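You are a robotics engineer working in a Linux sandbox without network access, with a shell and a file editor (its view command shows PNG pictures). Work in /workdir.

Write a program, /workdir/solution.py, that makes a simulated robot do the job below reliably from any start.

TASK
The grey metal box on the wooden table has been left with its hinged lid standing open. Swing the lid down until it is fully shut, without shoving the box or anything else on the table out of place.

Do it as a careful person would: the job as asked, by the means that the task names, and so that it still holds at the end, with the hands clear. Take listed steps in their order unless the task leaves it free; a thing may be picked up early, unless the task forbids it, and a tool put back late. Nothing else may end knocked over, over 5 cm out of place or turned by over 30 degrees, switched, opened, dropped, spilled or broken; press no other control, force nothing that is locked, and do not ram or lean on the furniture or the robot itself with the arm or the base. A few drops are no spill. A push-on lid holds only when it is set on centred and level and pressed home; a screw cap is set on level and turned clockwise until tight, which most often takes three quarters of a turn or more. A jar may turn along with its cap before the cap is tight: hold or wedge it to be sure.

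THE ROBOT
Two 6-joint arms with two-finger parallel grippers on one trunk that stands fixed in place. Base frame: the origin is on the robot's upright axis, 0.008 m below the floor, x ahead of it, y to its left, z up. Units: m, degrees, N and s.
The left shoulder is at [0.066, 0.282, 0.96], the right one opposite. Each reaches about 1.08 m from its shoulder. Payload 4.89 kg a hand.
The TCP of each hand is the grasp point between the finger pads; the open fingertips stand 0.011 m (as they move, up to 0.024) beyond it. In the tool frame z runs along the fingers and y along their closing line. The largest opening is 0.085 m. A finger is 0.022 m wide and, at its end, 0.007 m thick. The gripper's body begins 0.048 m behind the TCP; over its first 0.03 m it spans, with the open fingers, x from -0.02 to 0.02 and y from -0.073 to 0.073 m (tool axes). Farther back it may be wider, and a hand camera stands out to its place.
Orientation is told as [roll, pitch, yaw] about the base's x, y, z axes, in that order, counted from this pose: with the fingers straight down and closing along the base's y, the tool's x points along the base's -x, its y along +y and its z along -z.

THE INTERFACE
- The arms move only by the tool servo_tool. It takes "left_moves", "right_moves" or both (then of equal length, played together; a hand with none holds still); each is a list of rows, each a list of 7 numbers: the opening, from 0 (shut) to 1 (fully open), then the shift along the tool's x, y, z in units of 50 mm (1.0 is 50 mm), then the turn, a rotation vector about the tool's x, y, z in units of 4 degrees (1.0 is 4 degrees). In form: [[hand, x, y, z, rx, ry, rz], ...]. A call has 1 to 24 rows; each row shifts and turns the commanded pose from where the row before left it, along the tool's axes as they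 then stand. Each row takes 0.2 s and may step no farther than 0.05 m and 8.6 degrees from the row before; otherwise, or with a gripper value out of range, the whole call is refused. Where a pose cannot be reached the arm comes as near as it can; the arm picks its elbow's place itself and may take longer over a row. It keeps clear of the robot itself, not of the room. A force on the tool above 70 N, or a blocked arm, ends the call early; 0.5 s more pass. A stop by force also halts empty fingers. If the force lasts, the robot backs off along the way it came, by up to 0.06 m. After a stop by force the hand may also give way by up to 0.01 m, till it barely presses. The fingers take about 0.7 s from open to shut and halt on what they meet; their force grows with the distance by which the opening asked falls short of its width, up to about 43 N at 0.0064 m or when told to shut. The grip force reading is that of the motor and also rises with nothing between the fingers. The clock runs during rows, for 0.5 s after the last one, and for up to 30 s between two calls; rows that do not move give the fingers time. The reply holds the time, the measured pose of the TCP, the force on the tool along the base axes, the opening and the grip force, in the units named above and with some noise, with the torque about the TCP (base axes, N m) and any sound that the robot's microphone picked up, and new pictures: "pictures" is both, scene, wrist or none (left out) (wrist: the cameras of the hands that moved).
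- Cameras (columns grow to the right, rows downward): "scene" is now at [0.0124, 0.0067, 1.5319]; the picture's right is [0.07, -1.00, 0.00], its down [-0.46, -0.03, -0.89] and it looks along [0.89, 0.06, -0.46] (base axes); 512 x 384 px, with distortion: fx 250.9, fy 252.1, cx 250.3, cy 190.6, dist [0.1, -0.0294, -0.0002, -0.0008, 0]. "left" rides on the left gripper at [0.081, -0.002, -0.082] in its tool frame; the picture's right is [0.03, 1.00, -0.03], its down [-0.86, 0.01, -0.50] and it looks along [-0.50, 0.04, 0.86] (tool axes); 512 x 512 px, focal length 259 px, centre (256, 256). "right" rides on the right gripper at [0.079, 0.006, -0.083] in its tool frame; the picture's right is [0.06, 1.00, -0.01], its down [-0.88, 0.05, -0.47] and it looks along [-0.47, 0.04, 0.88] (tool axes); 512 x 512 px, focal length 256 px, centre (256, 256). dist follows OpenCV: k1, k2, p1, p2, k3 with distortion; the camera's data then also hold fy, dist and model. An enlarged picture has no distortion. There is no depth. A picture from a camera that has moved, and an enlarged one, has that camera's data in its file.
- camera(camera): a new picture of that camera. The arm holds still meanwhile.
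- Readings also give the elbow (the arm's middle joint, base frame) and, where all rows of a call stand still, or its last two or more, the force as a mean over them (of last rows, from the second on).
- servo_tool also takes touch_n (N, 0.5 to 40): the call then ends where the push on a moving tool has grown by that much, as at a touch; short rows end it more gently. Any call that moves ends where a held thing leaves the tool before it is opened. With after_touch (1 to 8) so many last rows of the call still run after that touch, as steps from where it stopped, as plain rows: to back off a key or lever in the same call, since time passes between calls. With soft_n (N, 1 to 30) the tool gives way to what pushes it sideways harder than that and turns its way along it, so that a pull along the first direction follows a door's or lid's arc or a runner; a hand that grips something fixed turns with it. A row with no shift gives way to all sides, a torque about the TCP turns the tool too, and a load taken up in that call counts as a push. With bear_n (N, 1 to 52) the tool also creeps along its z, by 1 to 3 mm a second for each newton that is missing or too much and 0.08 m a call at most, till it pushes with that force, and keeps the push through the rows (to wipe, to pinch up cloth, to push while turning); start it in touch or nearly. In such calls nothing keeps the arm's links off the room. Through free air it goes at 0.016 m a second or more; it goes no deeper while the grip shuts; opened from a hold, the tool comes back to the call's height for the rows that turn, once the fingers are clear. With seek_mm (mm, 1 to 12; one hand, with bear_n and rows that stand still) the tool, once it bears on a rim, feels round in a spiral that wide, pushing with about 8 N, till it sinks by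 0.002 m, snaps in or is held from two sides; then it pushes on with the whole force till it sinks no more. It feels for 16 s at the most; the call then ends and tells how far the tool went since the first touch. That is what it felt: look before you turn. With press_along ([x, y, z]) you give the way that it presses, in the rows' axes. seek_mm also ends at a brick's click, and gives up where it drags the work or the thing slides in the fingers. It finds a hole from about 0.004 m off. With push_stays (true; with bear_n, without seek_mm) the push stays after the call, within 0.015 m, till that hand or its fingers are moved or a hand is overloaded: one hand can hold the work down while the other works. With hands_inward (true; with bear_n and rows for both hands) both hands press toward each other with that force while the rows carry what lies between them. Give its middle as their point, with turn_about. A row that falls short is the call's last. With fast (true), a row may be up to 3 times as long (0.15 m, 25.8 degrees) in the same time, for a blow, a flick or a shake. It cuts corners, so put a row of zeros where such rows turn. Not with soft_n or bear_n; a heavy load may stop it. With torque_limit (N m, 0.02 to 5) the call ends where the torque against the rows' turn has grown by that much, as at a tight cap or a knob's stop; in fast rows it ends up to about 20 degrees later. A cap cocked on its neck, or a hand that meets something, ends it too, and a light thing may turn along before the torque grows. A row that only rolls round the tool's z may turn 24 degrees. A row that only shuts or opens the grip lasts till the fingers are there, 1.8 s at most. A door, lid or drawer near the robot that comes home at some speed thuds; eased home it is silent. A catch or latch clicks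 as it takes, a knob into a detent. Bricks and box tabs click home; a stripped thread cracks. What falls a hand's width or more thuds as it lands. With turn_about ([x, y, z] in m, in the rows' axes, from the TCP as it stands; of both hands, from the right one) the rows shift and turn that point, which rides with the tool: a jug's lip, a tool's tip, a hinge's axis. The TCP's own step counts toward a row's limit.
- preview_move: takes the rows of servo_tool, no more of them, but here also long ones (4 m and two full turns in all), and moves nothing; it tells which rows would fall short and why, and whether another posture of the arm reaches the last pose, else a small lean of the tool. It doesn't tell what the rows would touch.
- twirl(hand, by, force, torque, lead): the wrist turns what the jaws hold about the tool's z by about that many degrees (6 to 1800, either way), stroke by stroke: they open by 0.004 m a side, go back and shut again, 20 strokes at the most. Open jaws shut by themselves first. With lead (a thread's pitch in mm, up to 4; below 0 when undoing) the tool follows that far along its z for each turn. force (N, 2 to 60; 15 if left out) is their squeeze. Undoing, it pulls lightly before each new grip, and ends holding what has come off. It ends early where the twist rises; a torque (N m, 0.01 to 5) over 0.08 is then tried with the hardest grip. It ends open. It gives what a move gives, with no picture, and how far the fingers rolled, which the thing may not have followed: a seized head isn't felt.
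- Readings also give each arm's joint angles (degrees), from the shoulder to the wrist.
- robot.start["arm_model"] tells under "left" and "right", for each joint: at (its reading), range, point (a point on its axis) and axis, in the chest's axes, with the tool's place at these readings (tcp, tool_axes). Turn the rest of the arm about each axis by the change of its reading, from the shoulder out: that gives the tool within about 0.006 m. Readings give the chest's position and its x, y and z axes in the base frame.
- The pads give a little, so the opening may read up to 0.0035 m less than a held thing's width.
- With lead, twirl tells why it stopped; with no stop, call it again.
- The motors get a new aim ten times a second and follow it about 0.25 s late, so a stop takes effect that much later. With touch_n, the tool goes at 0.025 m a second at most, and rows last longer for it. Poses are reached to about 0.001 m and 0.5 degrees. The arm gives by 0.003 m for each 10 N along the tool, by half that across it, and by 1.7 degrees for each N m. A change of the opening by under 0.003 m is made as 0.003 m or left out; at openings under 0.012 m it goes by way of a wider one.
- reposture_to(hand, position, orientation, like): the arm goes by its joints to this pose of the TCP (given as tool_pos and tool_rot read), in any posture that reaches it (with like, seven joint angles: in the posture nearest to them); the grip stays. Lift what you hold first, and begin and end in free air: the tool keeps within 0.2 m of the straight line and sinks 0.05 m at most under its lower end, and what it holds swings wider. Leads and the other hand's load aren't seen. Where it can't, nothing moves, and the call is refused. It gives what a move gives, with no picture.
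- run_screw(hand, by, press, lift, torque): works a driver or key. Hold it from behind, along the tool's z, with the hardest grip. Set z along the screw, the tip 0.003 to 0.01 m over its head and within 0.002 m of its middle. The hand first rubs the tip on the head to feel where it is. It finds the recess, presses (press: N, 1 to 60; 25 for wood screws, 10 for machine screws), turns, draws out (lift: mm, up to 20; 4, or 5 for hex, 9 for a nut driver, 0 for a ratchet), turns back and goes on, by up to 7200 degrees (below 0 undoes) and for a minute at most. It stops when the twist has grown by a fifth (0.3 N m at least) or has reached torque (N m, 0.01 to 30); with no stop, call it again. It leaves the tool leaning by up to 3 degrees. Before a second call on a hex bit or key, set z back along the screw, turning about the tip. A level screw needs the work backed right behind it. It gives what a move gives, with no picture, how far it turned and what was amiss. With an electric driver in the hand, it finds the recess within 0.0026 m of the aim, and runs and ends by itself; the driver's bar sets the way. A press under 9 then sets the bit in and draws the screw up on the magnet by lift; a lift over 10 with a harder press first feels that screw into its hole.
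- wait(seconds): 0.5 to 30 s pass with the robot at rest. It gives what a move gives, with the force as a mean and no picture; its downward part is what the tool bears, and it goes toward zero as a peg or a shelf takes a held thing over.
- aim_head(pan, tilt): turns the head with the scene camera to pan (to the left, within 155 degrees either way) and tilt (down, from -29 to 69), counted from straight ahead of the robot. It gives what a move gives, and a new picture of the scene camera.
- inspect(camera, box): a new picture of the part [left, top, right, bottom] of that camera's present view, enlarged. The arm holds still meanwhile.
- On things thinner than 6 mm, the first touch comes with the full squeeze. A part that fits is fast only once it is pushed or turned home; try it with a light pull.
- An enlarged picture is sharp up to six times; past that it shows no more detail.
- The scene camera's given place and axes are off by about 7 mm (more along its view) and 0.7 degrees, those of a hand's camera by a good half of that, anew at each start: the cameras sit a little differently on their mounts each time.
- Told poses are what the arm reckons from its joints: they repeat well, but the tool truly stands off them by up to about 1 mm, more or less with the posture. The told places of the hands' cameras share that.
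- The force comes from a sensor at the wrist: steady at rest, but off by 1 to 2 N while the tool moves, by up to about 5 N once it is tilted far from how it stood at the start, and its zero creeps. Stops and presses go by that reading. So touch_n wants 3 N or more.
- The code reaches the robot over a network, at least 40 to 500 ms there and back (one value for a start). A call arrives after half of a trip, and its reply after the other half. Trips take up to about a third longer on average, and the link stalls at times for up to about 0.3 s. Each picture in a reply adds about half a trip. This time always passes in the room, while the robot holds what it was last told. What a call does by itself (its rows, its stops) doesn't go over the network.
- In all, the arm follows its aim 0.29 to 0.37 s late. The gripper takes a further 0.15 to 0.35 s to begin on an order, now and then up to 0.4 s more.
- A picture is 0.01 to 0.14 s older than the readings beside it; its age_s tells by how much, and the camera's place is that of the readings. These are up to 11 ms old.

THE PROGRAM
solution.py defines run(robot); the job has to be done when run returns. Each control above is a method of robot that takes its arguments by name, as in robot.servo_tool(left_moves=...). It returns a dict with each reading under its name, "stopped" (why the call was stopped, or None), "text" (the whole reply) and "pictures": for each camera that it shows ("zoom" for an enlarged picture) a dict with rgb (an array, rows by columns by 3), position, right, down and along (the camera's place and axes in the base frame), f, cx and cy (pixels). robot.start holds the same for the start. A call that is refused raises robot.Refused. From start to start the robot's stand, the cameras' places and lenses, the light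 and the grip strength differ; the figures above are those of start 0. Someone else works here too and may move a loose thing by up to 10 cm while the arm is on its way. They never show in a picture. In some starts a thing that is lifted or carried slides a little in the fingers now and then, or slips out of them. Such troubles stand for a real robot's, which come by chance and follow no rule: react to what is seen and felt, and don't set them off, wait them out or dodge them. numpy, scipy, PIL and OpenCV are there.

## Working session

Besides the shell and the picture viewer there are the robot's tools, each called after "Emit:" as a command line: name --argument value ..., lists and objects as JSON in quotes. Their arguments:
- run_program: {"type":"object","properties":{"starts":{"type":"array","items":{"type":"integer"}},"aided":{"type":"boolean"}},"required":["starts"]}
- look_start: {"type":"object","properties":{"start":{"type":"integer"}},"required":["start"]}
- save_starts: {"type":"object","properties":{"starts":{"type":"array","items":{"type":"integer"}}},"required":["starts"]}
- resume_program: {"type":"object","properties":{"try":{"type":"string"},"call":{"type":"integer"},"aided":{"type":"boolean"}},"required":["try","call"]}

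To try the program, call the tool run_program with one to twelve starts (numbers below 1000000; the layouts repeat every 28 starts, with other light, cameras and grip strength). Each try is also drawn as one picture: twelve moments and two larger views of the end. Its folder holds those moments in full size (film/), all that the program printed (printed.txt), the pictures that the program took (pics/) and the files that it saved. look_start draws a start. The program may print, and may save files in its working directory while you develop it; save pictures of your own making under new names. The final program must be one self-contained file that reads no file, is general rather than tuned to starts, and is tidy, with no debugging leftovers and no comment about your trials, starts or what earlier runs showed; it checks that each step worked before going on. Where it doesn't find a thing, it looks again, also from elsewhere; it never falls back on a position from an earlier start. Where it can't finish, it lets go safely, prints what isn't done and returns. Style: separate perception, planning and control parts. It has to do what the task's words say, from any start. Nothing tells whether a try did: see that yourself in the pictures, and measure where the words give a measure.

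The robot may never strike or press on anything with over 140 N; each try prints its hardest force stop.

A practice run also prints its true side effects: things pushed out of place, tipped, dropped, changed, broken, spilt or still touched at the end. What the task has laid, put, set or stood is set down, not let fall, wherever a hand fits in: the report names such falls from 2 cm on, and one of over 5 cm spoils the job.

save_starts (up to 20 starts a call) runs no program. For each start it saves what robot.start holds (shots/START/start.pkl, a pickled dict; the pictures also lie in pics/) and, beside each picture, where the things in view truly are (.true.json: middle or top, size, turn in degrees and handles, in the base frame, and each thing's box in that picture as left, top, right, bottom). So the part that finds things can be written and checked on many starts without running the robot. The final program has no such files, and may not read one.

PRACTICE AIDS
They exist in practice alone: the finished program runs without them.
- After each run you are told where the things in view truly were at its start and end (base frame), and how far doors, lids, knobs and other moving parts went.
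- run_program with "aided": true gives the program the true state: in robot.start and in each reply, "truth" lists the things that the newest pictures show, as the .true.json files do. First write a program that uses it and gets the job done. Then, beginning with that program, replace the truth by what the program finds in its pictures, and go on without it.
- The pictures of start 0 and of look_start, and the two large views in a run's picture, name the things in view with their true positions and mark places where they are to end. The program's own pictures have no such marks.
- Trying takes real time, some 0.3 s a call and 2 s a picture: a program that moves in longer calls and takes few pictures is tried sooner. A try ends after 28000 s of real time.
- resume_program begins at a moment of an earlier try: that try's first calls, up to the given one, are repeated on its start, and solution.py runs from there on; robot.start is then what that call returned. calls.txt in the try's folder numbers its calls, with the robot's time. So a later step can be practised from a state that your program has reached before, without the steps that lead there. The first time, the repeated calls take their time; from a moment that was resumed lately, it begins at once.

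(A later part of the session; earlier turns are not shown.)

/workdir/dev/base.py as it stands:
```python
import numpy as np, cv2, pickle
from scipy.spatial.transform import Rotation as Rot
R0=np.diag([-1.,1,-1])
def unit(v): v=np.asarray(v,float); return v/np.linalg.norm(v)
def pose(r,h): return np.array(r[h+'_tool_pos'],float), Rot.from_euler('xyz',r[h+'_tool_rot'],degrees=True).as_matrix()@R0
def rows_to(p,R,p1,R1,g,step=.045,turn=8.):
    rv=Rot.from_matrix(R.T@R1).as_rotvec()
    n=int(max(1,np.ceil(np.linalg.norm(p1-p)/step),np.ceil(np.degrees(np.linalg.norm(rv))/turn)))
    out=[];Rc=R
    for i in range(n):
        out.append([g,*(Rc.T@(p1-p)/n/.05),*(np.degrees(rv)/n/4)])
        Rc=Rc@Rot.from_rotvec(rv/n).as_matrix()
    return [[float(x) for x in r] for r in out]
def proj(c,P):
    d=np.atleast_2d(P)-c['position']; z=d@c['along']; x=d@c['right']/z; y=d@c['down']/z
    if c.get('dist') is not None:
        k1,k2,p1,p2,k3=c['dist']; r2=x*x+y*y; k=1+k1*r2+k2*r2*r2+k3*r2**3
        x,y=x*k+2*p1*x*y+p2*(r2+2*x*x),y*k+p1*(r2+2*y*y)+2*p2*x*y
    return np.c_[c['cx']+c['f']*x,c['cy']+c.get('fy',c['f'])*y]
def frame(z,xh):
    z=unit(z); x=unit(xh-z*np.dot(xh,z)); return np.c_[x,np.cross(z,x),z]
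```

View /workdir/runs/003_start4/film.png

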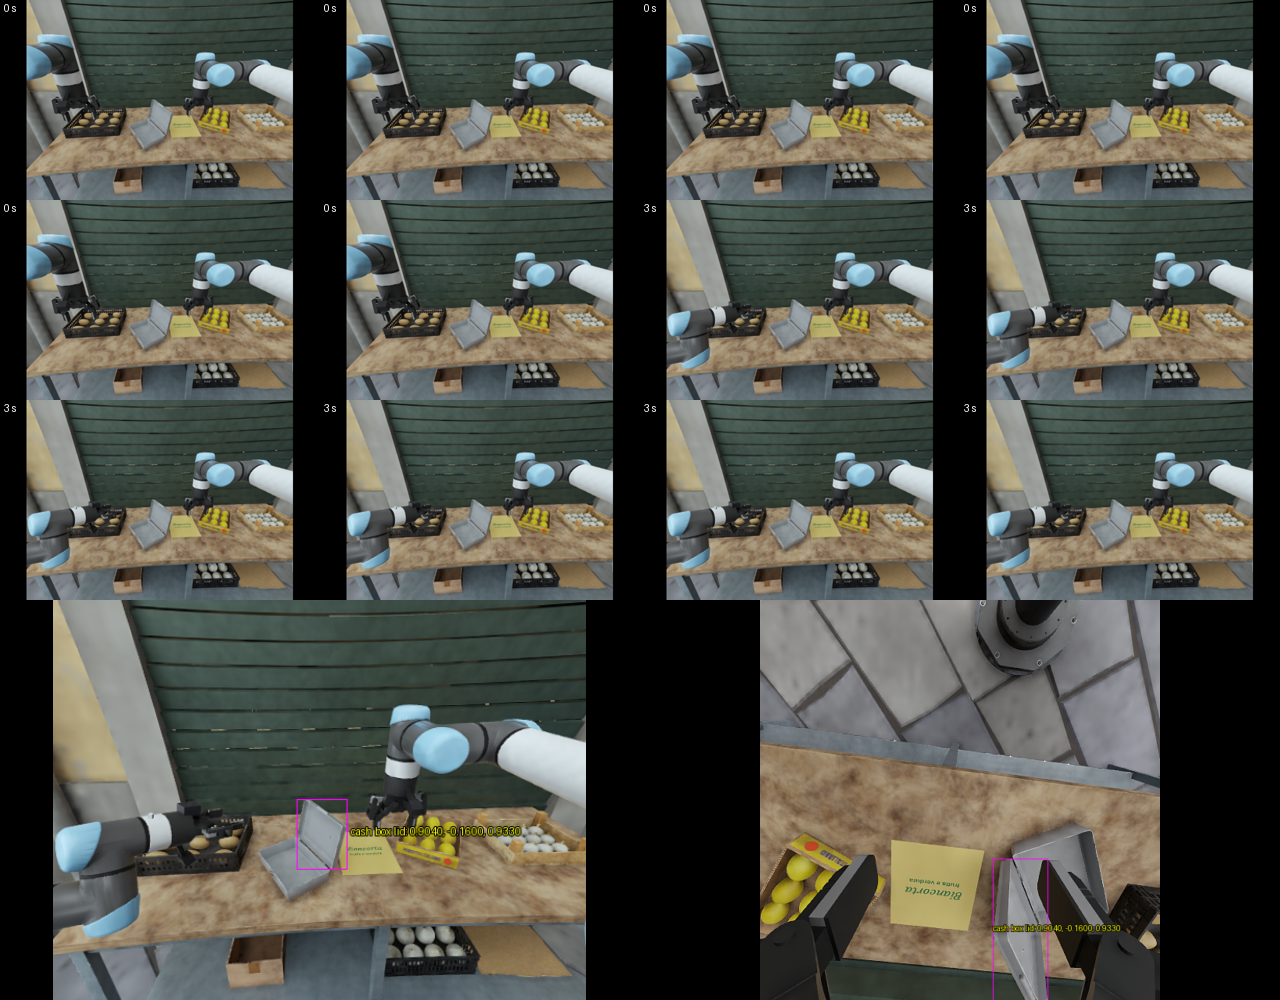

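```bash
cd /workdir; python -c "
import cv2
im=cv2.imread('runs/003_start4/pics/001_zoom.png'); cv2.imwrite('dev/v.png',cv2.resize(im,None,fx=2,fy=2,interpolation=cv2.INTER_CUBIC))"
```

```text
(no output)
```

View /workdir/dev/v.png

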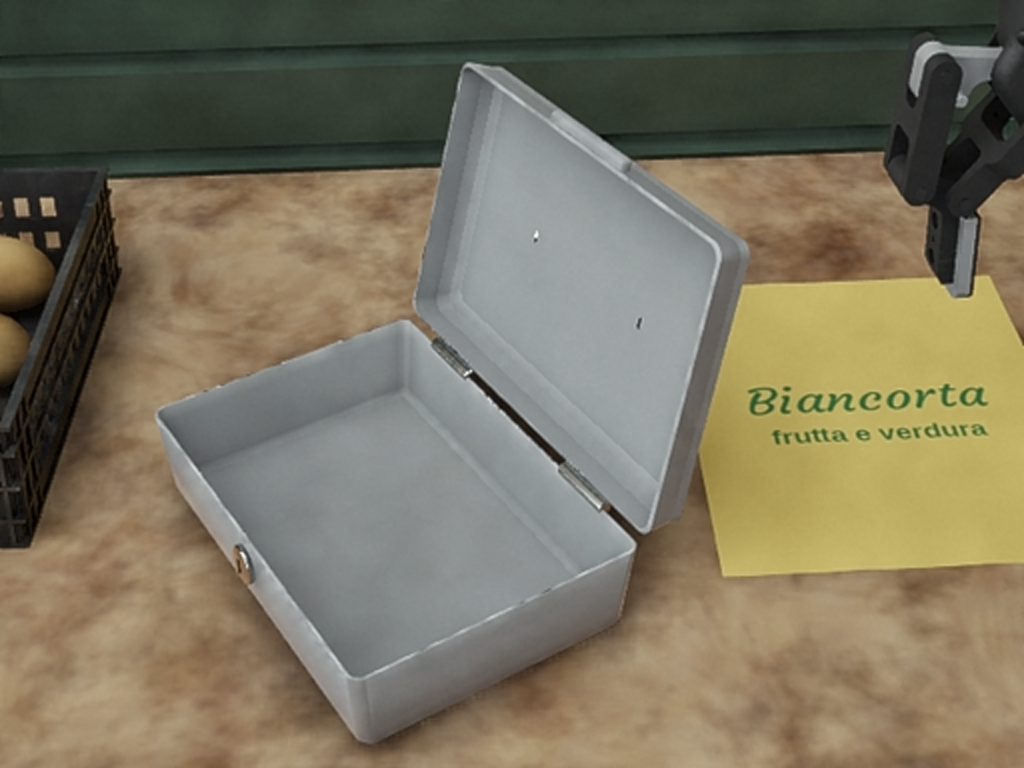

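```bash
cd /workdir; cat dev/base.py - > solution.py <<'E'
def run(robot):
    s=robot.start
    lid=lambda r:[x for x in r['truth'] if 'lid' in x['name']][0]
    t=lid(s)
    piv=np.array(t['pivot']); ax=unit(t['axis']); up=np.array([0,0,1.]); back=np.cross(ax,up)
    L=np.linalg.norm(np.array(t['handles'][0])-piv)
    def at(a,r,n,w):
        a=np.radians(a); e=-back*np.cos(a)+up*np.sin(a); nn=back*np.sin(a)+up*np.cos(a)
        return piv+e*r+nn*n+ax*w
    h='right'; r=s
    def go(p1,R1,g=0.,**k):
        nonlocal r
        p,R=pose(r,h)
        kk={x:k.pop(x) for x in ('step','turn') if x in k}
        r=robot.servo_tool(**{h+'_moves':rows_to(p,R,p1,R1,g,**kk)},**k)
        try: tt=lid(r); tt=(tt['now'],tt['pivot'])
        except Exception: tt=None
        print(r['clock'],r[h+'_tool_pos'],r[h+'_wrist_force'],r['stopped'],tt,[l for l in r['text'].split('\n') if 'sound' in l or 'hear' in l])
    E=lambda pit,az:Rot.from_euler('xyz',[0,pit,az],degrees=True).as_matrix()@R0
    go(np.array([.74,-.36,1.15]),E(-35,55),1.,pictures='wrist')
    go(np.array([.70,-.2,1.15]),E(-45,24),1.,pictures='wrist')
    R1=E(-30,24)
    go(at(105,L+.05,.06,-.06),R1,pictures='both')
    go(at(105,L-.03,.06,-.06),R1,pictures='scene')
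    for a in range(102,10,-6):
        go(at(a,L-.03,.04,-.06),R1,step=.006,pictures='scene')
        if lid(r)['now']<3: break
    print(r['text'])
    p,R=pose(r,h)
    go(p+[-.1,-.1,.15],R1,1.,pictures='both')
    u=proj(s['pictures']['scene'],piv)[0]
    robot.inspect(camera='scene',box=[int(u[0]-55),int(u[1]-55),int(u[0]+55),int(u[1]+55)])
E
```

```text
(no output)
```

Emit:
run_program --starts '[4]' --aided true

```text
start 4: the program ran to its end; ended at 19 s after 12 calls; force stops 1, the hardest at 77 N; side effects: none; picture: runs/004_start4/film.png
truly, at the start (base frame, m): cash box lid middle [0.904, -0.16, 0.933], turned to 105.0 degrees (shut 0.0, open 105.0)
truly, at the end (base frame, m): cash box lid middle [0.846, -0.031, 0.872], turned to -0.0 degrees (shut 0.0, open 105.0); cash box middle [0.847, -0.033, 0.818], turned -156.0 degrees; wrapping paper middle [0.929, -0.359, 0.79], its own corners [[0.792, -0.224, 0.791], [0.767, -0.463, 0.79], [1.066, -0.493, 0.791], [1.09, -0.255, 0.79]], 100% lying open
truly, parts that move: cash box lid turns from 0 (shut) to 105 (open) degrees: 105 at the start, -0 to 105 on the way, -0 at the end
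2.5 [0.7404, -0.3605, 1.1503] [0.5, 0.2, -1.8] None (105.0, [0.885, -0.117, 0.848]) []
4.3 [0.6996, -0.1992, 1.1504] [0.0, 0.1, -1.9] None (105.0, [0.885, -0.117, 0.848]) []
6.1 [0.8796, -0.2499, 1.059] [-0.1, 0.2, -1.4] None (105.0, [0.885, -0.117, 0.848]) []
7.4 [0.8729, -0.2348, 0.9966] [9.4, -8.6, 24.7] None (105.0, [0.885, -0.117, 0.848]) []
9.4 [0.8601, -0.2068, 1.0067] [13.0, -9.3, 50.9] None (94.6, [0.885, -0.117, 0.848]) []
10.8 [0.8562, -0.1965, 1.0084] [-0.3, -0.9, 0.7] stopped in row 3 (right hand): the force on the tool passed its limit at 77 N (the readings are from after the stop); the commanded pose is now the measured one (90.4, [0.885, -0.117, 0.848]) []
12.4 [0.847, -0.1789, 1.0025] [0.3, -0.3, -1.3] None (80.4, [0.885, -0.117, 0.848]) []
13.8 [0.8401, -0.1632, 1.0061] [0.4, -0.1, -1.5] None (76.3, [0.885, -0.117, 0.848]) []
15.2 [0.8334, -0.1471, 1.0081] [-0.3, 0.2, -1.5] None (47.8, [0.885, -0.117, 0.848]) []
16.6 [0.8262, -0.1323, 1.0072] [0.1, -0.2, -1.5] None (-0.0, [0.885, -0.117, 0.848]) ['heard: click']
clock: 16.6
left_tool_pos: [0.5107, 0.2324, 1.2248]
left_tool_rot: [-0.1, 0.1, 0.1]
left_wrist_force: [0.0, 0.5, 0.5]
left_torque: [-0.07, -0.01, 0.02]
left_width: 0.0853
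left_finger_force: 0.1
left_joint angles: [6.6, -1.8, 0.0, 79.7, 77.8, 89.9, 6.8]
left_elbow: [0.0461, 0.415, 1.385]
right_tool_pos: [0.8262, -0.1323, 1.0072]
right_tool_rot: [-0.5, -30.0, 24.3]
right_wrist_force: [0.1, -0.2, -1.5]
right_torque: [0.06, -0.08, 0.04]
right_width: 0.0
right_finger_force: 0.2
right_joint angles: [9.0, 33.4, 0.0, 78.6, 141.2, 82.9, -13.3]
right_elbow: [0.2899, -0.376, 1.315]
right joints allow a turn about the tool's z of: [180.0, -160.0]
chest position: [0.0001, 0.0, 0.9599]
chest axes: [[1.0, 0.0, 0.0], [0.0, 1.0, -0.0001], [0.0, 0.0001, 1.0]]
head pan, tilt: [-9.1, 25.9]
heard: click
stops so far: 1, the hardest at 77 N
18.4 [0.726, -0.2336, 1.1566] [0.3, 0.0, -1.6] None (-0.0, [0.885, -0.117, 0.848]) []
```

```bash
cd /workdir; ls runs/004_start4/pics/*.png; python -c "
import cv2,glob,numpy as np
d='runs/004_start4/pics/'
ims=[cv2.imread(f) for f in sorted(glob.glob(d+'*right.png'))[1:]+glob.glob(d+'*zoom.png')+[d+'004_scene.png']]
ims=[cv2.copyMakeBorder(i,0,512-i.shape[0],0,0,0) for i in ims]
cv2.imwrite('dev/v.png',np.vstack([np.hstack(ims[:3]),np.hstack(ims[3:6])]))"
```

```text
runs/004_start4/pics/000_left.png
runs/004_start4/pics/000_right.png
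runs/004_start4/pics/000_scene.png
runs/004_start4/pics/001_right.png
runs/004_start4/pics/002_right.png
runs/004_start4/pics/003_right.png
runs/004_start4/pics/003_scene.png
runs/004_start4/pics/004_scene.png
runs/004_start4/pics/005_scene.png
runs/004_start4/pics/006_scene.png
runs/004_start4/pics/007_scene.png
runs/004_start4/pics/008_scene.png
runs/004_start4/pics/009_scene.png
runs/004_start4/pics/010_scene.png
runs/004_start4/pics/011_right.png
runs/004_start4/pics/011_scene.png
runs/004_start4/pics/012_zoom.png
```

View /workdir/dev/v.png

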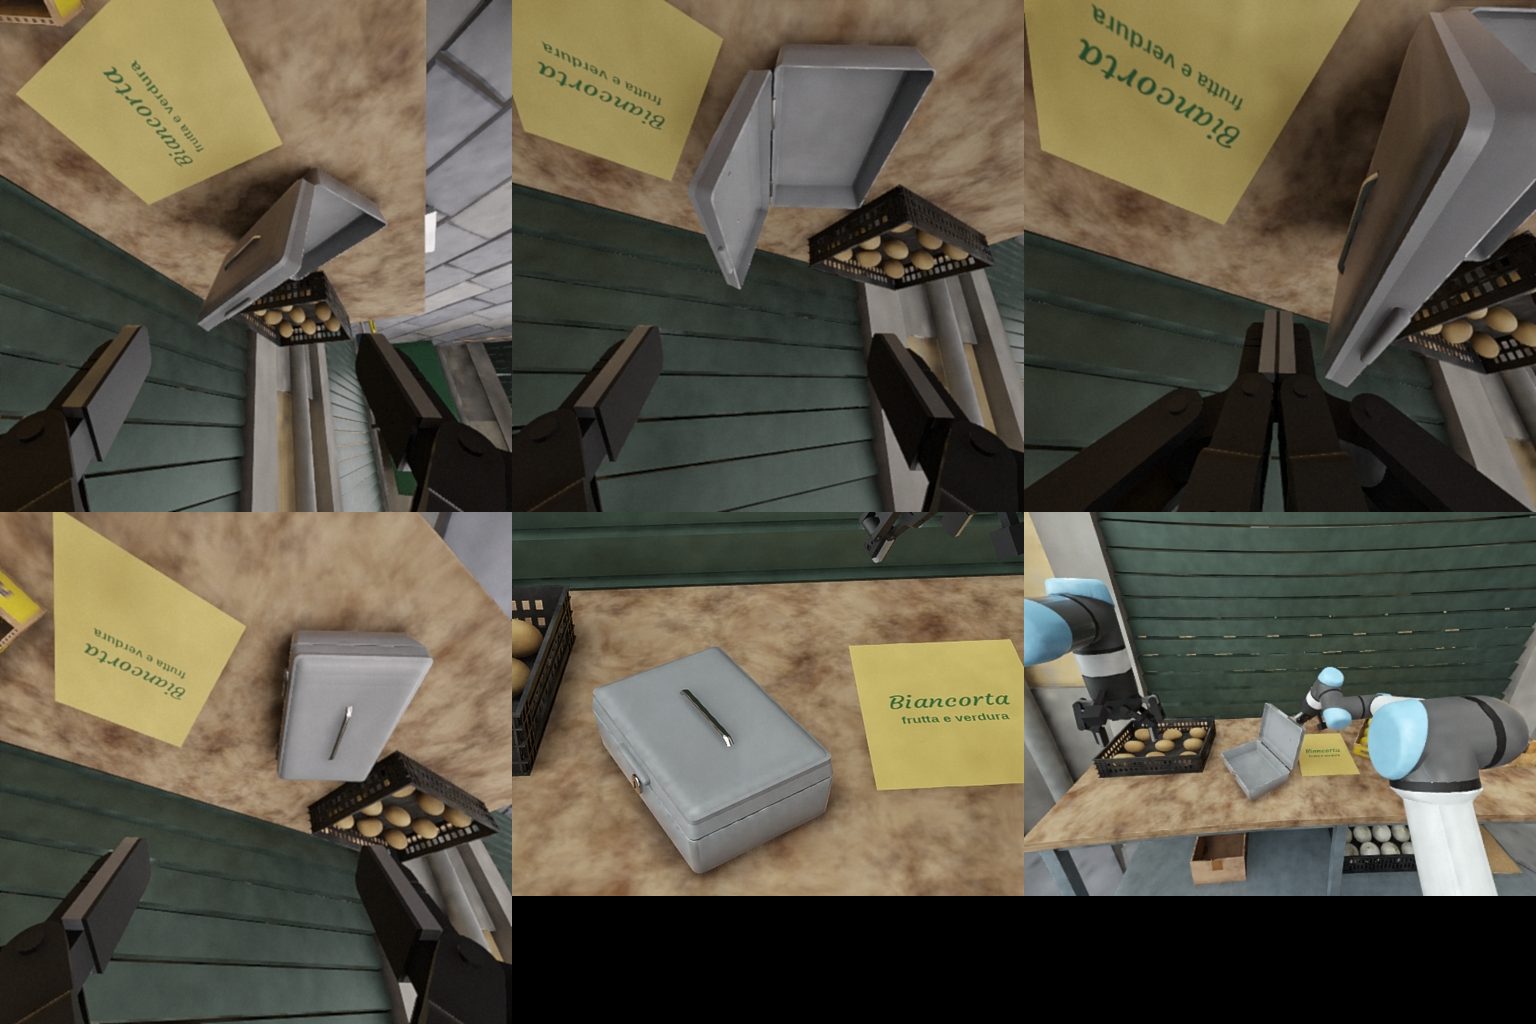

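```bash
cd /workdir; cat > dev/kin.py <<'E'
import sys; sys.path.insert(0,'dev')
from base import *
import json
class Arm:
    def __init__(s,st,h):
        m=st['arm_model'][h]; ch=np.array(st['chest position']); P=np.array(m['point'])+ch; A=np.array(m['axis'])
        tcp=np.array(m['tcp'])+ch; T=np.array(m['tool_axes']).T
        s.sh=P[0]; mm=unit(A[1]); z=T[:,2]
        C=P[5]+A[5]*((tcp-P[5])@A[5])
        fl=lambda v:v-mm*(v@mm)
        s.l1=np.linalg.norm(fl(P[3]-P[1])); s.l2=np.linalg.norm(fl(P[4]-P[3])); s.d4=(C-P[0])@mm
        s.d5=fl(C-P[4])@unit(np.cross(z,mm)); s.d6=np.linalg.norm(tcp-C)
    def ik(s,p,R):
        z=R[:,2]; C=p-s.d6*z; d=C-s.sh
        phi=np.arctan2(d[1],d[0])-np.arcsin(s.d4/np.hypot(d[0],d[1]))
        m=np.array([-np.sin(phi),np.cos(phi),0]); u=unit(np.cross(z,m))
        W=C-s.d5*u-s.d4*m
        return s.l1+s.l2-np.linalg.norm(W-s.sh), np.degrees(np.arccos(z@m)), np.degrees(np.arctan2(u@R[:,1],-u@R[:,0]))
if __name__=='__main__':
  for i in range(28):
    st=pickle.load(open(f'shots/{i}/start.pkl','rb')); t=json.load(open(f'shots/{i}/pics/000_scene.true.json'))['things'][0]
    piv=np.array(t['pivot']); ax=unit(t['axis']); up=np.array([0,0,1.]); back=np.cross(ax,up)
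    E=lambda a:-back*np.cos(np.radians(a))+up*np.sin(np.radians(a))
    d=np.array(t['handles'][0])-piv; c=np.array(t['centre'])-piv
    L=d@E(105)-.004
    out=[]
    for h in('left','right'):
        arm=Arm(st,h)
        if i==0: print(vars(arm))
        best=None
        for al in range(105,20,-3):
            for w in(-.07,0,.07):
                for be in range(-30,31,10):
                    z=-(E(al)*np.cos(np.radians(be))+ax*np.sin(np.radians(be))); y=E(al+90)
                    R=np.c_[np.cross(y,z),y,z]
                    p=piv+L*E(105)+.022*E(195)+w*ax+z*(.025-.011)-y*(.0425-.01)
                    k=arm.ik(p,R)
                    if k[0]>.012 and (best is None or k[0]>best[3]): best=(al,w,be,*np.round(k,3).tolist())
            if best: break
        out.append(best)
    print(i,'psi %.0f'%np.degrees(np.arctan2(back[1],back[0])),np.round([d@E(105),d@E(195),c@E(105),c@E(195)],4),out)
  for i in range(0,40,3):
    st=pickle.load(open(f'shots/{i}/start.pkl','rb')); print(st['left_tool_pos'],st['left_joint angles'],st['right_tool_pos'],st['right_joint angles'])
E
python dev/kin.py
```

```text
{'sh': array([0.0599, 0.4199, 0.9598]), 'l1': np.float64(0.42498307023981974), 'l2': np.float64(0.39200950241171134), 'd4': np.float64(-0.1339681509555225), 'd5': np.float64(0.09997912652317448), 'd6': np.float64(0.24211999728068062)}
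{'sh': array([ 0.0599, -0.4201,  0.9598]), 'l1': np.float64(0.4250037266630187), 'l2': np.float64(0.3920290495233082), 'd4': np.float64(0.13396389277787807), 'd5': np.float64(0.1000209059721278), 'd6': np.float64(0.24206006486820383)}
0 psi -29 [0.165  0.0054 0.0843 0.021 ] [(57, -0.07, 0, 0.017, 95.754, 98.926), (90, -0.07, -30, 0.012, 67.119, 133.031)]
1 psi 45 [0.1733 0.0055 0.0886 0.0216] [(105, 0.07, 30, 0.071, 121.554, 41.454), None]
2 psi 17 [0.1682 0.0057 0.0864 0.0211] [(90, 0.07, 30, 0.019, 118.128, 67.809), (48, -0.07, -10, 0.015, 78.323, 88.092)]
3 psi 33 [0.163  0.0057 0.0831 0.0202] [(105, 0.07, 30, 0.045, 122.358, 47.116), (57, 0.07, 0, 0.014, 84.686, 81.765)]
4 psi -66 [0.1849 0.0061 0.0943 0.0234] [(72, -0.07, -30, 0.015, 73.685, 121.825), (105, -0.07, -30, 0.175, 66.251, 165.987)]
5 psi -61 [0.181  0.0071 0.0923 0.0239] [(66, -0.07, -30, 0.019, 74.326, 117.035), (105, -0.07, -30, 0.154, 64.552, 161.594)]
6 psi 11 [0.1798 0.0066 0.092  0.0227] [(90, 0.07, 30, 0.013, 118.377, 69.33), (69, -0.07, -30, 0.021, 58.35, 84.616)]
7 psi 55 [0.1673 0.0063 0.0855 0.0216] [(105, 0.07, 30, 0.113, 117.164, 23.385), (66, 0.07, 30, 0.012, 108.26, 66.949)]
8 psi 56 [0.1692 0.0055 0.0865 0.0216] [(105, 0.07, 30, 0.102, 116.429, 21.171), (63, 0.07, 30, 0.019, 105.65, 65.408)]
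9 psi 12 [0.166  0.0053 0.0843 0.0209] [(90, 0.07, 30, 0.014, 119.678, 80.769), None]
10 psi 5 [0.1745 0.0062 0.0887 0.0219] [(72, 0.07, 30, 0.016, 113.83, 72.917), (75, -0.07, -30, 0.019, 59.366, 87.114)]
11 psi 29 [0.1839 0.0063 0.0933 0.0237] [(99, 0.07, 30, 0.02, 120.401, 58.067), None]
12 psi 14 [0.1735 0.006  0.0888 0.0222] [(84, 0.07, 30, 0.016, 116.41, 69.201), (51, -0.07, -20, 0.017, 67.737, 86.946)]
13 psi 18 [0.1778 0.0067 0.0909 0.0225] [(90, 0.07, 30, 0.014, 119.027, 73.98), None]
14 psi -12 [0.184  0.0067 0.0943 0.0235] [(42, 0.07, 10, 0.017, 100.351, 90.321), (72, -0.07, -30, 0.015, 67.04, 109.009)]
15 psi 9 [0.1632 0.0065 0.0832 0.0206] [(81, 0.07, 30, 0.022, 117.199, 75.631), (57, -0.07, -20, 0.013, 71.415, 92.275)]
16 psi 20 [0.1765 0.0058 0.0898 0.0221] [(84, 0.07, 30, 0.019, 112.966, 57.785), (57, -0.07, 0, 0.014, 84.946, 82.173)]
17 psi 20 [0.163  0.0058 0.0832 0.0206] [(105, 0.07, 30, 0.016, 123.047, 68.49), (51, -0.07, -10, 0.015, 78.382, 87.953)]
18 psi -7 [0.1746 0.0064 0.0887 0.0221] [None, (72, -0.07, -30, 0.015, 61.715, 95.582)]
19 psi -5 [0.1639 0.0049 0.0831 0.0204] [(66, 0.07, 30, 0.018, 120.464, 91.224), (66, -0.07, -30, 0.016, 66.873, 104.78)]
20 psi 38 [0.1723 0.0054 0.0875 0.0215] [(105, 0.07, 30, 0.022, 120.999, 38.341), (57, 0.07, 10, 0.013, 91.174, 76.75)]
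21 psi -29 [0.1829 0.0066 0.0932 0.0232] [None, (87, -0.07, -30, 0.012, 66.451, 125.36)]
22 psi 23 [0.187  0.0064 0.0955 0.024 ] [(93, 0.07, 30, 0.017, 117.157, 56.105), (54, -0.07, 0, 0.013, 83.809, 81.413)]
23 psi -23 [0.1618 0.0049 0.0821 0.0207] [(66, 0, 10, 0.012, 103.9, 99.355), (99, -0.07, -30, 0.018, 60.176, 126.391)]
24 psi 27 [0.1672 0.0057 0.0855 0.0215] [(87, 0.07, 30, 0.018, 113.134, 53.373), (36, 0, 0, 0.014, 81.633, 83.865)]
25 psi 13 [0.1838 0.006  0.0941 0.0227] [(60, 0.07, 30, 0.014, 106.432, 68.643), (48, -0.07, -10, 0.014, 76.532, 86.012)]
26 psi -46 [0.1808 0.0065 0.0921 0.0229] [(51, -0.07, -10, 0.016, 92.696, 105.313), (105, -0.07, -30, 0.076, 59.779, 145.402)]
27 psi -59 [0.1621 0.0063 0.0824 0.0216] [(87, -0.07, -30, 0.019, 65.249, 121.441), (105, -0.07, -30, 0.144, 66.07, 165.54)]
[0.4707, 0.3043, 1.2098] [-2.6, -10.8, 0.0, 89.9, 79.1, 90.0, -2.6] [0.4497, -0.1487, 1.2384] [18.5, -3.3, 0.0, 79.1, 75.8, 90.0, 18.5]
[0.5152, 0.2207, 1.2186] [8.0, -0.8, 0.0, 79.7, 78.9, 90.0, 8.0] [0.4944, -0.2635, 1.2328] [2.9, -5.3, 0.0, 81.8, 76.5, 90.0, 2.9]
[0.4546, 0.1344, 1.2331] [19.9, -1.7, 0.0, 78.4, 76.6, 90.0, 19.9] [0.5117, -0.2286, 1.2186] [7.1, -1.8, 0.0, 80.6, 78.9, 90.0, 7.1]
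[0.5377, 0.3928, 1.1841] [-13.1, -4.1, 0.0, 88.0, 83.9, 89.9, -13.2] [0.5391, -0.1523, 1.1622] [15.1, 5.5, 0.0, 81.3, 86.8, 90.0, 15.0]
[0.5023, 0.2486, 1.2022] [4.8, -4.3, 0.0, 85.4, 81.0, 90.0, 4.8] [0.4455, -0.1633, 1.2107] [16.9, -5.7, 0.0, 85.5, 79.8, 90.0, 16.9]
[0.5046, 0.2442, 1.1674] [5.3, -4.4, 0.0, 90.6, 86.3, 90.0, 5.3] [0.4562, -0.13, 1.1983] [20.4, -2.1, 0.0, 83.9, 81.8, 90.0, 20.4]
[0.4477, 0.1558, 1.2219] [17.6, -4.6, 0.0, 82.8, 78.2, 90.0, 17.6] [0.4241, -0.2129, 1.2463] [10.9, -10.8, 0.0, 84.4, 73.6, 89.8, 10.9]
[0.4439, 0.1675, 1.2373] [16.3, -5.4, 0.0, 81.2, 75.7, 90.0, 16.4] [0.5264, -0.1923, 1.1879] [11.0, 1.6, 0.0, 81.8, 83.3, 90.0, 11.1]
[0.4493, 0.1512, 1.2216] [18.1, -4.1, 0.0, 82.3, 78.2, 90.0, 18.1] [0.4476, -0.1573, 1.2356] [17.5, -4.3, 0.0, 80.5, 76.2, 90.0, 17.5]
[0.5222, 0.2044, 1.211] [9.8, 0.7, 0.0, 79.3, 80.1, 90.0, 9.8] [0.5109, -0.2302, 1.1528] [6.9, -2.9, 0.0, 91.4, 88.5, 90.0, 6.9]
[0.4972, 0.2584, 1.1612] [3.5, -6.2, 0.0, 93.2, 87.1, 89.9, 3.4] [0.5188, -0.2126, 1.1628] [8.9, -0.9, 0.0, 88.0, 87.2, 90.0, 8.9]
[0.4587, 0.1198, 1.1803] [21.4, -1.3, 0.0, 85.9, 84.5, 90.0, 21.3] [0.423, -0.2142, 1.2615] [10.8, -10.3, 0.0, 81.6, 71.3, 89.8, 10.7]
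[0.5098, 0.2346, 1.186] [6.5, -3.0, 0.0, 86.6, 83.7, 90.1, 6.6] [0.4981, -0.2571, 1.2374] [3.7, -4.3, 0.0, 80.2, 75.9, 90.0, 3.7]
[0.478, 0.2925, 1.1934] [-0.9, -9.7, 0.0, 91.4, 81.7, 90.0, -0.9] [0.3789, -0.0815, 1.269] [29.9, -3.5, 0.0, 74.7, 71.3, 89.9, 30.0]
```

```bash
cd /workdir; cat dev/base.py - > solution.py <<'E'
def zoom(robot,name,cam,c,rad):
    u=proj(cam,c)[0]; k=cam['f']*rad/((c-cam['position'])@cam['along']); H,W=cam['rgb'].shape[:2]
    b=[int(max(0,u[0]-k)),int(max(0,u[1]-k)),int(min(W,u[0]+k)),int(min(H,u[1]+k))]
    return robot.inspect(camera=name,box=b)['pictures']['zoom']
def run(robot):
    s=robot.start
    lid=lambda r:[x for x in r['truth'] if 'lid' in x['name']][0]
    t=lid(s)
    piv=np.array(t['pivot']); ax=unit(t['axis']); up=np.array([0,0,1.]); back=np.cross(ax,up)
    c=piv-.05*back+.03*up
    D={'truth0':s['truth'],'start':s['pictures']}
    d=c-s['pictures']['scene']['position']
    r=robot.aim_head(pan=float(np.degrees(np.arctan2(d[1],d[0]))),tilt=float(np.degrees(np.arctan2(-d[2],np.hypot(d[0],d[1])))))
    D['scene']=r['pictures']['scene']; D['zscene']=zoom(robot,'scene',D['scene'],c,.23)
    mv={}
    for h,sg in (('left',1),('right',-1)):
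        p,R=pose(s,h)
        cam=c+[-.33,sg*.27,.36]; v=unit(c-cam)
        R1=frame(v,-up)@Rot.from_euler('y',11,degrees=True).as_matrix()
        p1=cam-R1@np.array([.08,0,-.082])
        mv[h+'_moves']=rows_to(p,R,p1,R1,1.)
    n=max(map(len,mv.values()))
    for k in mv: mv[k]+=[[1,0,0,0,0,0,0]]*(n+1-len(mv[k]))
    r=robot.servo_tool(**mv,pictures='both')
    D['scene2']=r['pictures']['scene']
    for h in('left','right'):
        D[h]=r['pictures'][h]; D['z'+h]=zoom(robot,h,D[h],c,.23)
    D['truth1']=r['truth']
    pickle.dump(D,open('data.pkl','wb'))
E
```

```text
(no output)
```

Emit:
run_program --starts '[0,1,2,3,4,5,6,7,8,9,10,11]' --aided true

```text
start 0: the program ran to its end; ended at 6 s after 5 calls; force stops 0; side effects: none; picture: runs/005_start0/film.png
truly, at the start (base frame, m): cash box lid middle [0.99, 0.024, 0.936], turned to 105.0 degrees (shut 0.0, open 105.0)
truly, at the end (base frame, m): cash box lid middle [0.99, 0.024, 0.936], turned to 105.0 degrees (shut 0.0, open 105.0)
truly, parts that move: cash box lid turns from 0 (shut) to 105 (open) degrees: 105 at the start, 105 to 105 on the way, 105 at the end

start 1: the program ran to its end; ended at 4 s after 5 calls; force stops 0; side effects: none; picture: runs/005_start1/film.png
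truly, at the start (base frame, m): cash box lid middle [0.975, 0.178, 0.935], turned to 105.0 degrees (shut 0.0, open 105.0)
truly, at the end (base frame, m): cash box lid middle [0.975, 0.178, 0.935], turned to 105.0 degrees (shut 0.0, open 105.0)
truly, parts that move: cash box lid turns from 0 (shut) to 105 (open) degrees: 105 at the start, 105 to 105 on the way, 105 at the end

start 2: the program ran to its end; ended at 6 s after 5 calls; force stops 0; side effects: none; picture: runs/005_start2/film.png
truly, at the start (base frame, m): cash box lid middle [0.983, 0.073, 0.923], turned to 105.0 degrees (shut 0.0, open 105.0)
truly, at the end (base frame, m): cash box lid middle [0.983, 0.073, 0.923], turned to 105.0 degrees (shut 0.0, open 105.0); potato middle [0.809, 0.392, 0.831], turned 60.0 degrees
truly, parts that move: cash box lid turns from 0 (shut) to 105 (open) degrees: 105 at the start, 105 to 105 on the way, 105 at the end

start 3: the program ran to its end; ended at 6 s after 5 calls; force stops 0; side effects: none; picture: runs/005_start3/film.png
truly, at the start (base frame, m): cash box lid middle [0.952, 0.062, 0.934], turned to 105.0 degrees (shut 0.0, open 105.0)
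truly, at the end (base frame, m): cash box lid middle [0.952, 0.062, 0.934], turned to 105.0 degrees (shut 0.0, open 105.0)
truly, parts that move: cash box lid turns from 0 (shut) to 105 (open) degrees: 105 at the start, 105 to 105 on the way, 105 at the end

start 4: the program ran to its end; ended at 4 s after 5 calls; force stops 0; side effects: none; picture: runs/005_start4/film.png
truly, at the start (base frame, m): cash box lid middle [0.904, -0.16, 0.933], turned to 105.0 degrees (shut 0.0, open 105.0)
truly, at the end (base frame, m): cash box lid middle [0.904, -0.16, 0.933], turned to 105.0 degrees (shut 0.0, open 105.0)
truly, parts that move: cash box lid turns from 0 (shut) to 105 (open) degrees: 105 at the start, 105 to 105 on the way, 105 at the end

start 5: the program ran to its end; ended at 4 s after 5 calls; force stops 0; side effects: none; picture: runs/005_start5/film.png
truly, at the start (base frame, m): cash box lid middle [0.916, -0.149, 0.942], turned to 105.0 degrees (shut 0.0, open 105.0)
truly, at the end (base frame, m): cash box lid middle [0.916, -0.149, 0.942], turned to 105.0 degrees (shut 0.0, open 105.0)
truly, parts that move: cash box lid turns from 0 (shut) to 105 (open) degrees: 105 at the start, 105 to 105 on the way, 105 at the end

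start 6: the program ran to its end; ended at 4 s after 5 calls; force stops 0; side effects: none; picture: runs/005_start6/film.png
truly, at the start (base frame, m): cash box lid middle [0.952, 0.0, 0.93], turned to 105.0 degrees (shut 0.0, open 105.0)
truly, at the end (base frame, m): cash box lid middle [0.952, 0.0, 0.93], turned to 105.0 degrees (shut 0.0, open 105.0)
truly, parts that move: cash box lid turns from 0 (shut) to 105 (open) degrees: 105 at the start, 105 to 105 on the way, 105 at the end

start 7: the program ran to its end; ended at 4 s after 5 calls; force stops 0; side effects: none; picture: runs/005_start7/film.png
truly, at the start (base frame, m): cash box lid middle [0.943, 0.107, 0.935], turned to 105.0 degrees (shut 0.0, open 105.0)
truly, at the end (base frame, m): cash box lid middle [0.943, 0.107, 0.935], turned to 105.0 degrees (shut 0.0, open 105.0); potato middle [0.782, 0.316, 0.834], turned 157.0 degrees
truly, parts that move: cash box lid turns from 0 (shut) to 105 (open) degrees: 105 at the start, 105 to 105 on the way, 105 at the end

start 8: the program ran to its end; ended at 5 s after 5 calls; force stops 0; side effects: none; picture: runs/005_start8/film.png
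truly, at the start (base frame, m): cash box lid middle [0.956, 0.098, 0.929], turned to 105.0 degrees (shut 0.0, open 105.0)
truly, at the end (base frame, m): cash box lid middle [0.956, 0.098, 0.929], turned to 105.0 degrees (shut 0.0, open 105.0)
truly, parts that move: cash box lid turns from 0 (shut) to 105 (open) degrees: 105 at the start, 105 to 105 on the way, 105 at the end

start 9: the program ran to its end; ended at 5 s after 5 calls; force stops 0; side effects: none; picture: runs/005_start9/film.png
truly, at the start (base frame, m): cash box lid middle [0.987, 0.171, 0.921], turned to 105.0 degrees (shut 0.0, open 105.0)
truly, at the end (base frame, m): cash box lid middle [0.987, 0.171, 0.921], turned to 105.0 degrees (shut 0.0, open 105.0)
truly, parts that move: cash box lid turns from 0 (shut) to 105 (open) degrees: 105 at the start, 105 to 105 on the way, 105 at the end

start 10: the program ran to its end; ended at 5 s after 5 calls; force stops 0; side effects: none; picture: runs/005_start10/film.png
truly, at the start (base frame, m): cash box lid middle [0.969, -0.068, 0.928], turned to 105.0 degrees (shut 0.0, open 105.0)
truly, at the end (base frame, m): cash box lid middle [0.969, -0.068, 0.928], turned to 105.0 degrees (shut 0.0, open 105.0)
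truly, parts that move: cash box lid turns from 0 (shut) to 105 (open) degrees: 105 at the start, 105 to 105 on the way, 105 at the end

start 11: the program ran to its end; ended at 4 s after 5 calls; force stops 0; side effects: none; picture: runs/005_start11/film.png
truly, at the start (base frame, m): cash box lid middle [0.991, 0.144, 0.945], turned to 105.0 degrees (shut 0.0, open 105.0)
truly, at the end (base frame, m): cash box lid middle [0.991, 0.144, 0.945], turned to 105.0 degrees (shut 0.0, open 105.0)
truly, parts that move: cash box lid turns from 0 (shut) to 105 (open) degrees: 105 at the start, 105 to 105 on the way, 105 at the end
```

Emit:
run_program --starts '[12,13,14,15,17,18,20,21,22,25,26,27]' --aided true

```text
start 12: the program ran to its end; ended at 5 s after 5 calls; force stops 0; side effects: none; picture: runs/006_start12/film.png
truly, at the start (base frame, m): cash box lid middle [0.99, 0.044, 0.931], turned to 105.0 degrees (shut 0.0, open 105.0)
truly, at the end (base frame, m): cash box lid middle [0.99, 0.044, 0.931], turned to 105.0 degrees (shut 0.0, open 105.0)
truly, parts that move: cash box lid turns from 0 (shut) to 105 (open) degrees: 105 at the start, 105 to 105 on the way, 105 at the end

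start 13: the program ran to its end; ended at 5 s after 5 calls; force stops 0; side effects: none; picture: runs/006_start13/film.png
truly, at the start (base frame, m): cash box lid middle [1.0, 0.177, 0.94], turned to 105.0 degrees (shut 0.0, open 105.0)
truly, at the end (base frame, m): cash box lid middle [1.0, 0.177, 0.94], turned to 105.0 degrees (shut 0.0, open 105.0); potato middle [0.808, 0.395, 0.832], turned 178.0 degrees
truly, parts that move: cash box lid turns from 0 (shut) to 105 (open) degrees: 105 at the start, 105 to 105 on the way, 105 at the end

start 14: the program ran to its end; ended at 6 s after 5 calls; force stops 0; side effects: none; picture: runs/006_start14/film.png
truly, at the start (base frame, m): cash box lid middle [1.016, -0.027, 0.935], turned to 105.0 degrees (shut 0.0, open 105.0)
truly, at the end (base frame, m): cash box lid middle [1.016, -0.027, 0.935], turned to 105.0 degrees (shut 0.0, open 105.0)
truly, parts that move: cash box lid turns from 0 (shut) to 105 (open) degrees: 105 at the start, 105 to 105 on the way, 105 at the end

start 15: the program ran to its end; ended at 4 s after 5 calls; force stops 0; side effects: none; picture: runs/006_start15/film.png
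truly, at the start (base frame, m): cash box lid middle [0.986, 0.054, 0.925], turned to 105.0 degrees (shut 0.0, open 105.0)
truly, at the end (base frame, m): cash box lid middle [0.986, 0.054, 0.925], turned to 105.0 degrees (shut 0.0, open 105.0)
truly, parts that move: cash box lid turns from 0 (shut) to 105 (open) degrees: 105 at the start, 105 to 105 on the way, 105 at the end

start 17: the program ran to its end; ended at 6 s after 5 calls; force stops 0; side effects: none; picture: runs/006_start17/film.png
truly, at the start (base frame, m): cash box lid middle [0.95, 0.119, 0.925], turned to 105.0 degrees (shut 0.0, open 105.0)
truly, at the end (base frame, m): cash box lid middle [0.95, 0.119, 0.925], turned to 105.0 degrees (shut 0.0, open 105.0)
truly, parts that move: cash box lid turns from 0 (shut) to 105 (open) degrees: 105 at the start, 105 to 105 on the way, 105 at the end

start 18: the program ran to its end; ended at 6 s after 5 calls; force stops 0; side effects: none; picture: runs/006_start18/film.png
truly, at the start (base frame, m): cash box lid middle [1.025, -0.138, 0.945], turned to 105.0 degrees (shut 0.0, open 105.0)
truly, at the end (base frame, m): cash box lid middle [1.025, -0.138, 0.945], turned to 105.0 degrees (shut 0.0, open 105.0)
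truly, parts that move: cash box lid turns from 0 (shut) to 105 (open) degrees: 105 at the start, 105 to 105 on the way, 105 at the end

start 20: the program ran to its end; ended at 5 s after 5 calls; force stops 0; side effects: none; picture: runs/006_start20/film.png
truly, at the start (base frame, m): cash box lid middle [0.983, 0.027, 0.93], turned to 105.0 degrees (shut 0.0, open 105.0)
truly, at the end (base frame, m): cash box lid middle [0.983, 0.027, 0.93], turned to 105.0 degrees (shut 0.0, open 105.0)
truly, parts that move: cash box lid turns from 0 (shut) to 105 (open) degrees: 105 at the start, 105 to 105 on the way, 105 at the end

start 21: the program ran to its end; ended at 5 s after 5 calls; force stops 0; side effects: none; picture: runs/006_start21/film.png
truly, at the start (base frame, m): cash box lid middle [1.026, -0.095, 0.951], turned to 105.0 degrees (shut 0.0, open 105.0)
truly, at the end (base frame, m): cash box lid middle [1.026, -0.095, 0.951], turned to 105.0 degrees (shut 0.0, open 105.0)
truly, parts that move: cash box lid turns from 0 (shut) to 105 (open) degrees: 105 at the start, 105 to 105 on the way, 105 at the end

start 22: the program ran to its end; ended at 7 s after 5 calls; force stops 0; side effects: none; picture: runs/006_start22/film.png
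truly, at the start (base frame, m): cash box lid middle [0.975, 0.024, 0.941], turned to 105.0 degrees (shut 0.0, open 105.0)
truly, at the end (base frame, m): cash box lid middle [0.975, 0.024, 0.941], turned to 105.0 degrees (shut 0.0, open 105.0)
truly, parts that move: cash box lid turns from 0 (shut) to 105 (open) degrees: 105 at the start, 105 to 105 on the way, 105 at the end

start 25: the program ran to its end; ended at 7 s after 5 calls; force stops 0; side effects: none; picture: runs/006_start25/film.png
truly, at the start (base frame, m): cash box lid middle [1.025, -0.034, 0.948], turned to 105.0 degrees (shut 0.0, open 105.0)
truly, at the end (base frame, m): cash box lid middle [1.025, -0.034, 0.948], turned to 105.0 degrees (shut 0.0, open 105.0)
truly, parts that move: cash box lid turns from 0 (shut) to 105 (open) degrees: 105 at the start, 105 to 105 on the way, 105 at the end

start 26: the program ran to its end; ended at 5 s after 5 calls; force stops 0; side effects: none; picture: runs/006_start26/film.png
truly, at the start (base frame, m): cash box lid middle [0.957, -0.106, 0.944], turned to 105.0 degrees (shut 0.0, open 105.0)
truly, at the end (base frame, m): cash box lid middle [0.957, -0.106, 0.944], turned to 105.0 degrees (shut 0.0, open 105.0)
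truly, parts that move: cash box lid turns from 0 (shut) to 105 (open) degrees: 105 at the start, 105 to 105 on the way, 105 at the end

start 27: the program ran to its end; ended at 4 s after 5 calls; force stops 0; side effects: none; picture: runs/006_start27/film.png
truly, at the start (base frame, m): cash box lid middle [0.91, -0.061, 0.919], turned to 105.0 degrees (shut 0.0, open 105.0)
truly, at the end (base frame, m): cash box lid middle [0.91, -0.061, 0.919], turned to 105.0 degrees (shut 0.0, open 105.0)
truly, parts that move: cash box lid turns from 0 (shut) to 105 (open) degrees: 105 at the start, 105 to 105 on the way, 105 at the end
```

```bash
cd /workdir; ls runs/005_start0; python -c "
import cv2,glob,numpy as np,pickle
rows=[]
for s in (1,22,25):
    D=pickle.load(open(glob.glob(f'runs/00[56]_start{s}/data.pkl')[0],'rb'))
    ims=[D[k]['rgb'][...,::-1] for k in ('scene2','zscene','left','zright')]
    rows.append(np.hstack([cv2.copyMakeBorder(i,0,512-i.shape[0],0,0,0) for i in ims]))
    print({k:v for k,v in D['zright'].items() if k!='rgb'})
cv2.imwrite('dev/v.png',cv2.resize(np.vstack(rows),None,fx=.8,fy=.8,interpolation=cv2.INTER_AREA))"
```

```text
calls.txt
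data.pkl
film
film.png
pics
printed.txt
solution.py
{'position': array([ 0.5741, -0.1543,  1.2409]), 'right': array([-0.5808,  0.814 , -0.0102]), 'down': array([0.4072, 0.3014, 0.8622]), 'along': array([ 0.7049,  0.4966, -0.5065]), 'f': 609.3, 'cx': 229.0, 'cy': 357.0, 'age_s': 0.026}
{'position': array([ 0.5613, -0.2852,  1.2444]), 'right': array([-0.6474,  0.7567, -0.0899]), 'down': array([0.2363, 0.3116, 0.9204]), 'along': array([ 0.7245,  0.5747, -0.3806]), 'f': 584.4, 'cx': 227.1, 'cy': 445.6, 'age_s': 0.123}
{'position': array([ 0.5957, -0.3233,  1.2503]), 'right': array([-0.5973,  0.7996, -0.0612]), 'down': array([0.2608, 0.2658, 0.928 ]), 'along': array([ 0.7585,  0.5384, -0.3673]), 'f': 591.0, 'cx': 217.6, 'cy': 450.6, 'age_s': 0.045}
```

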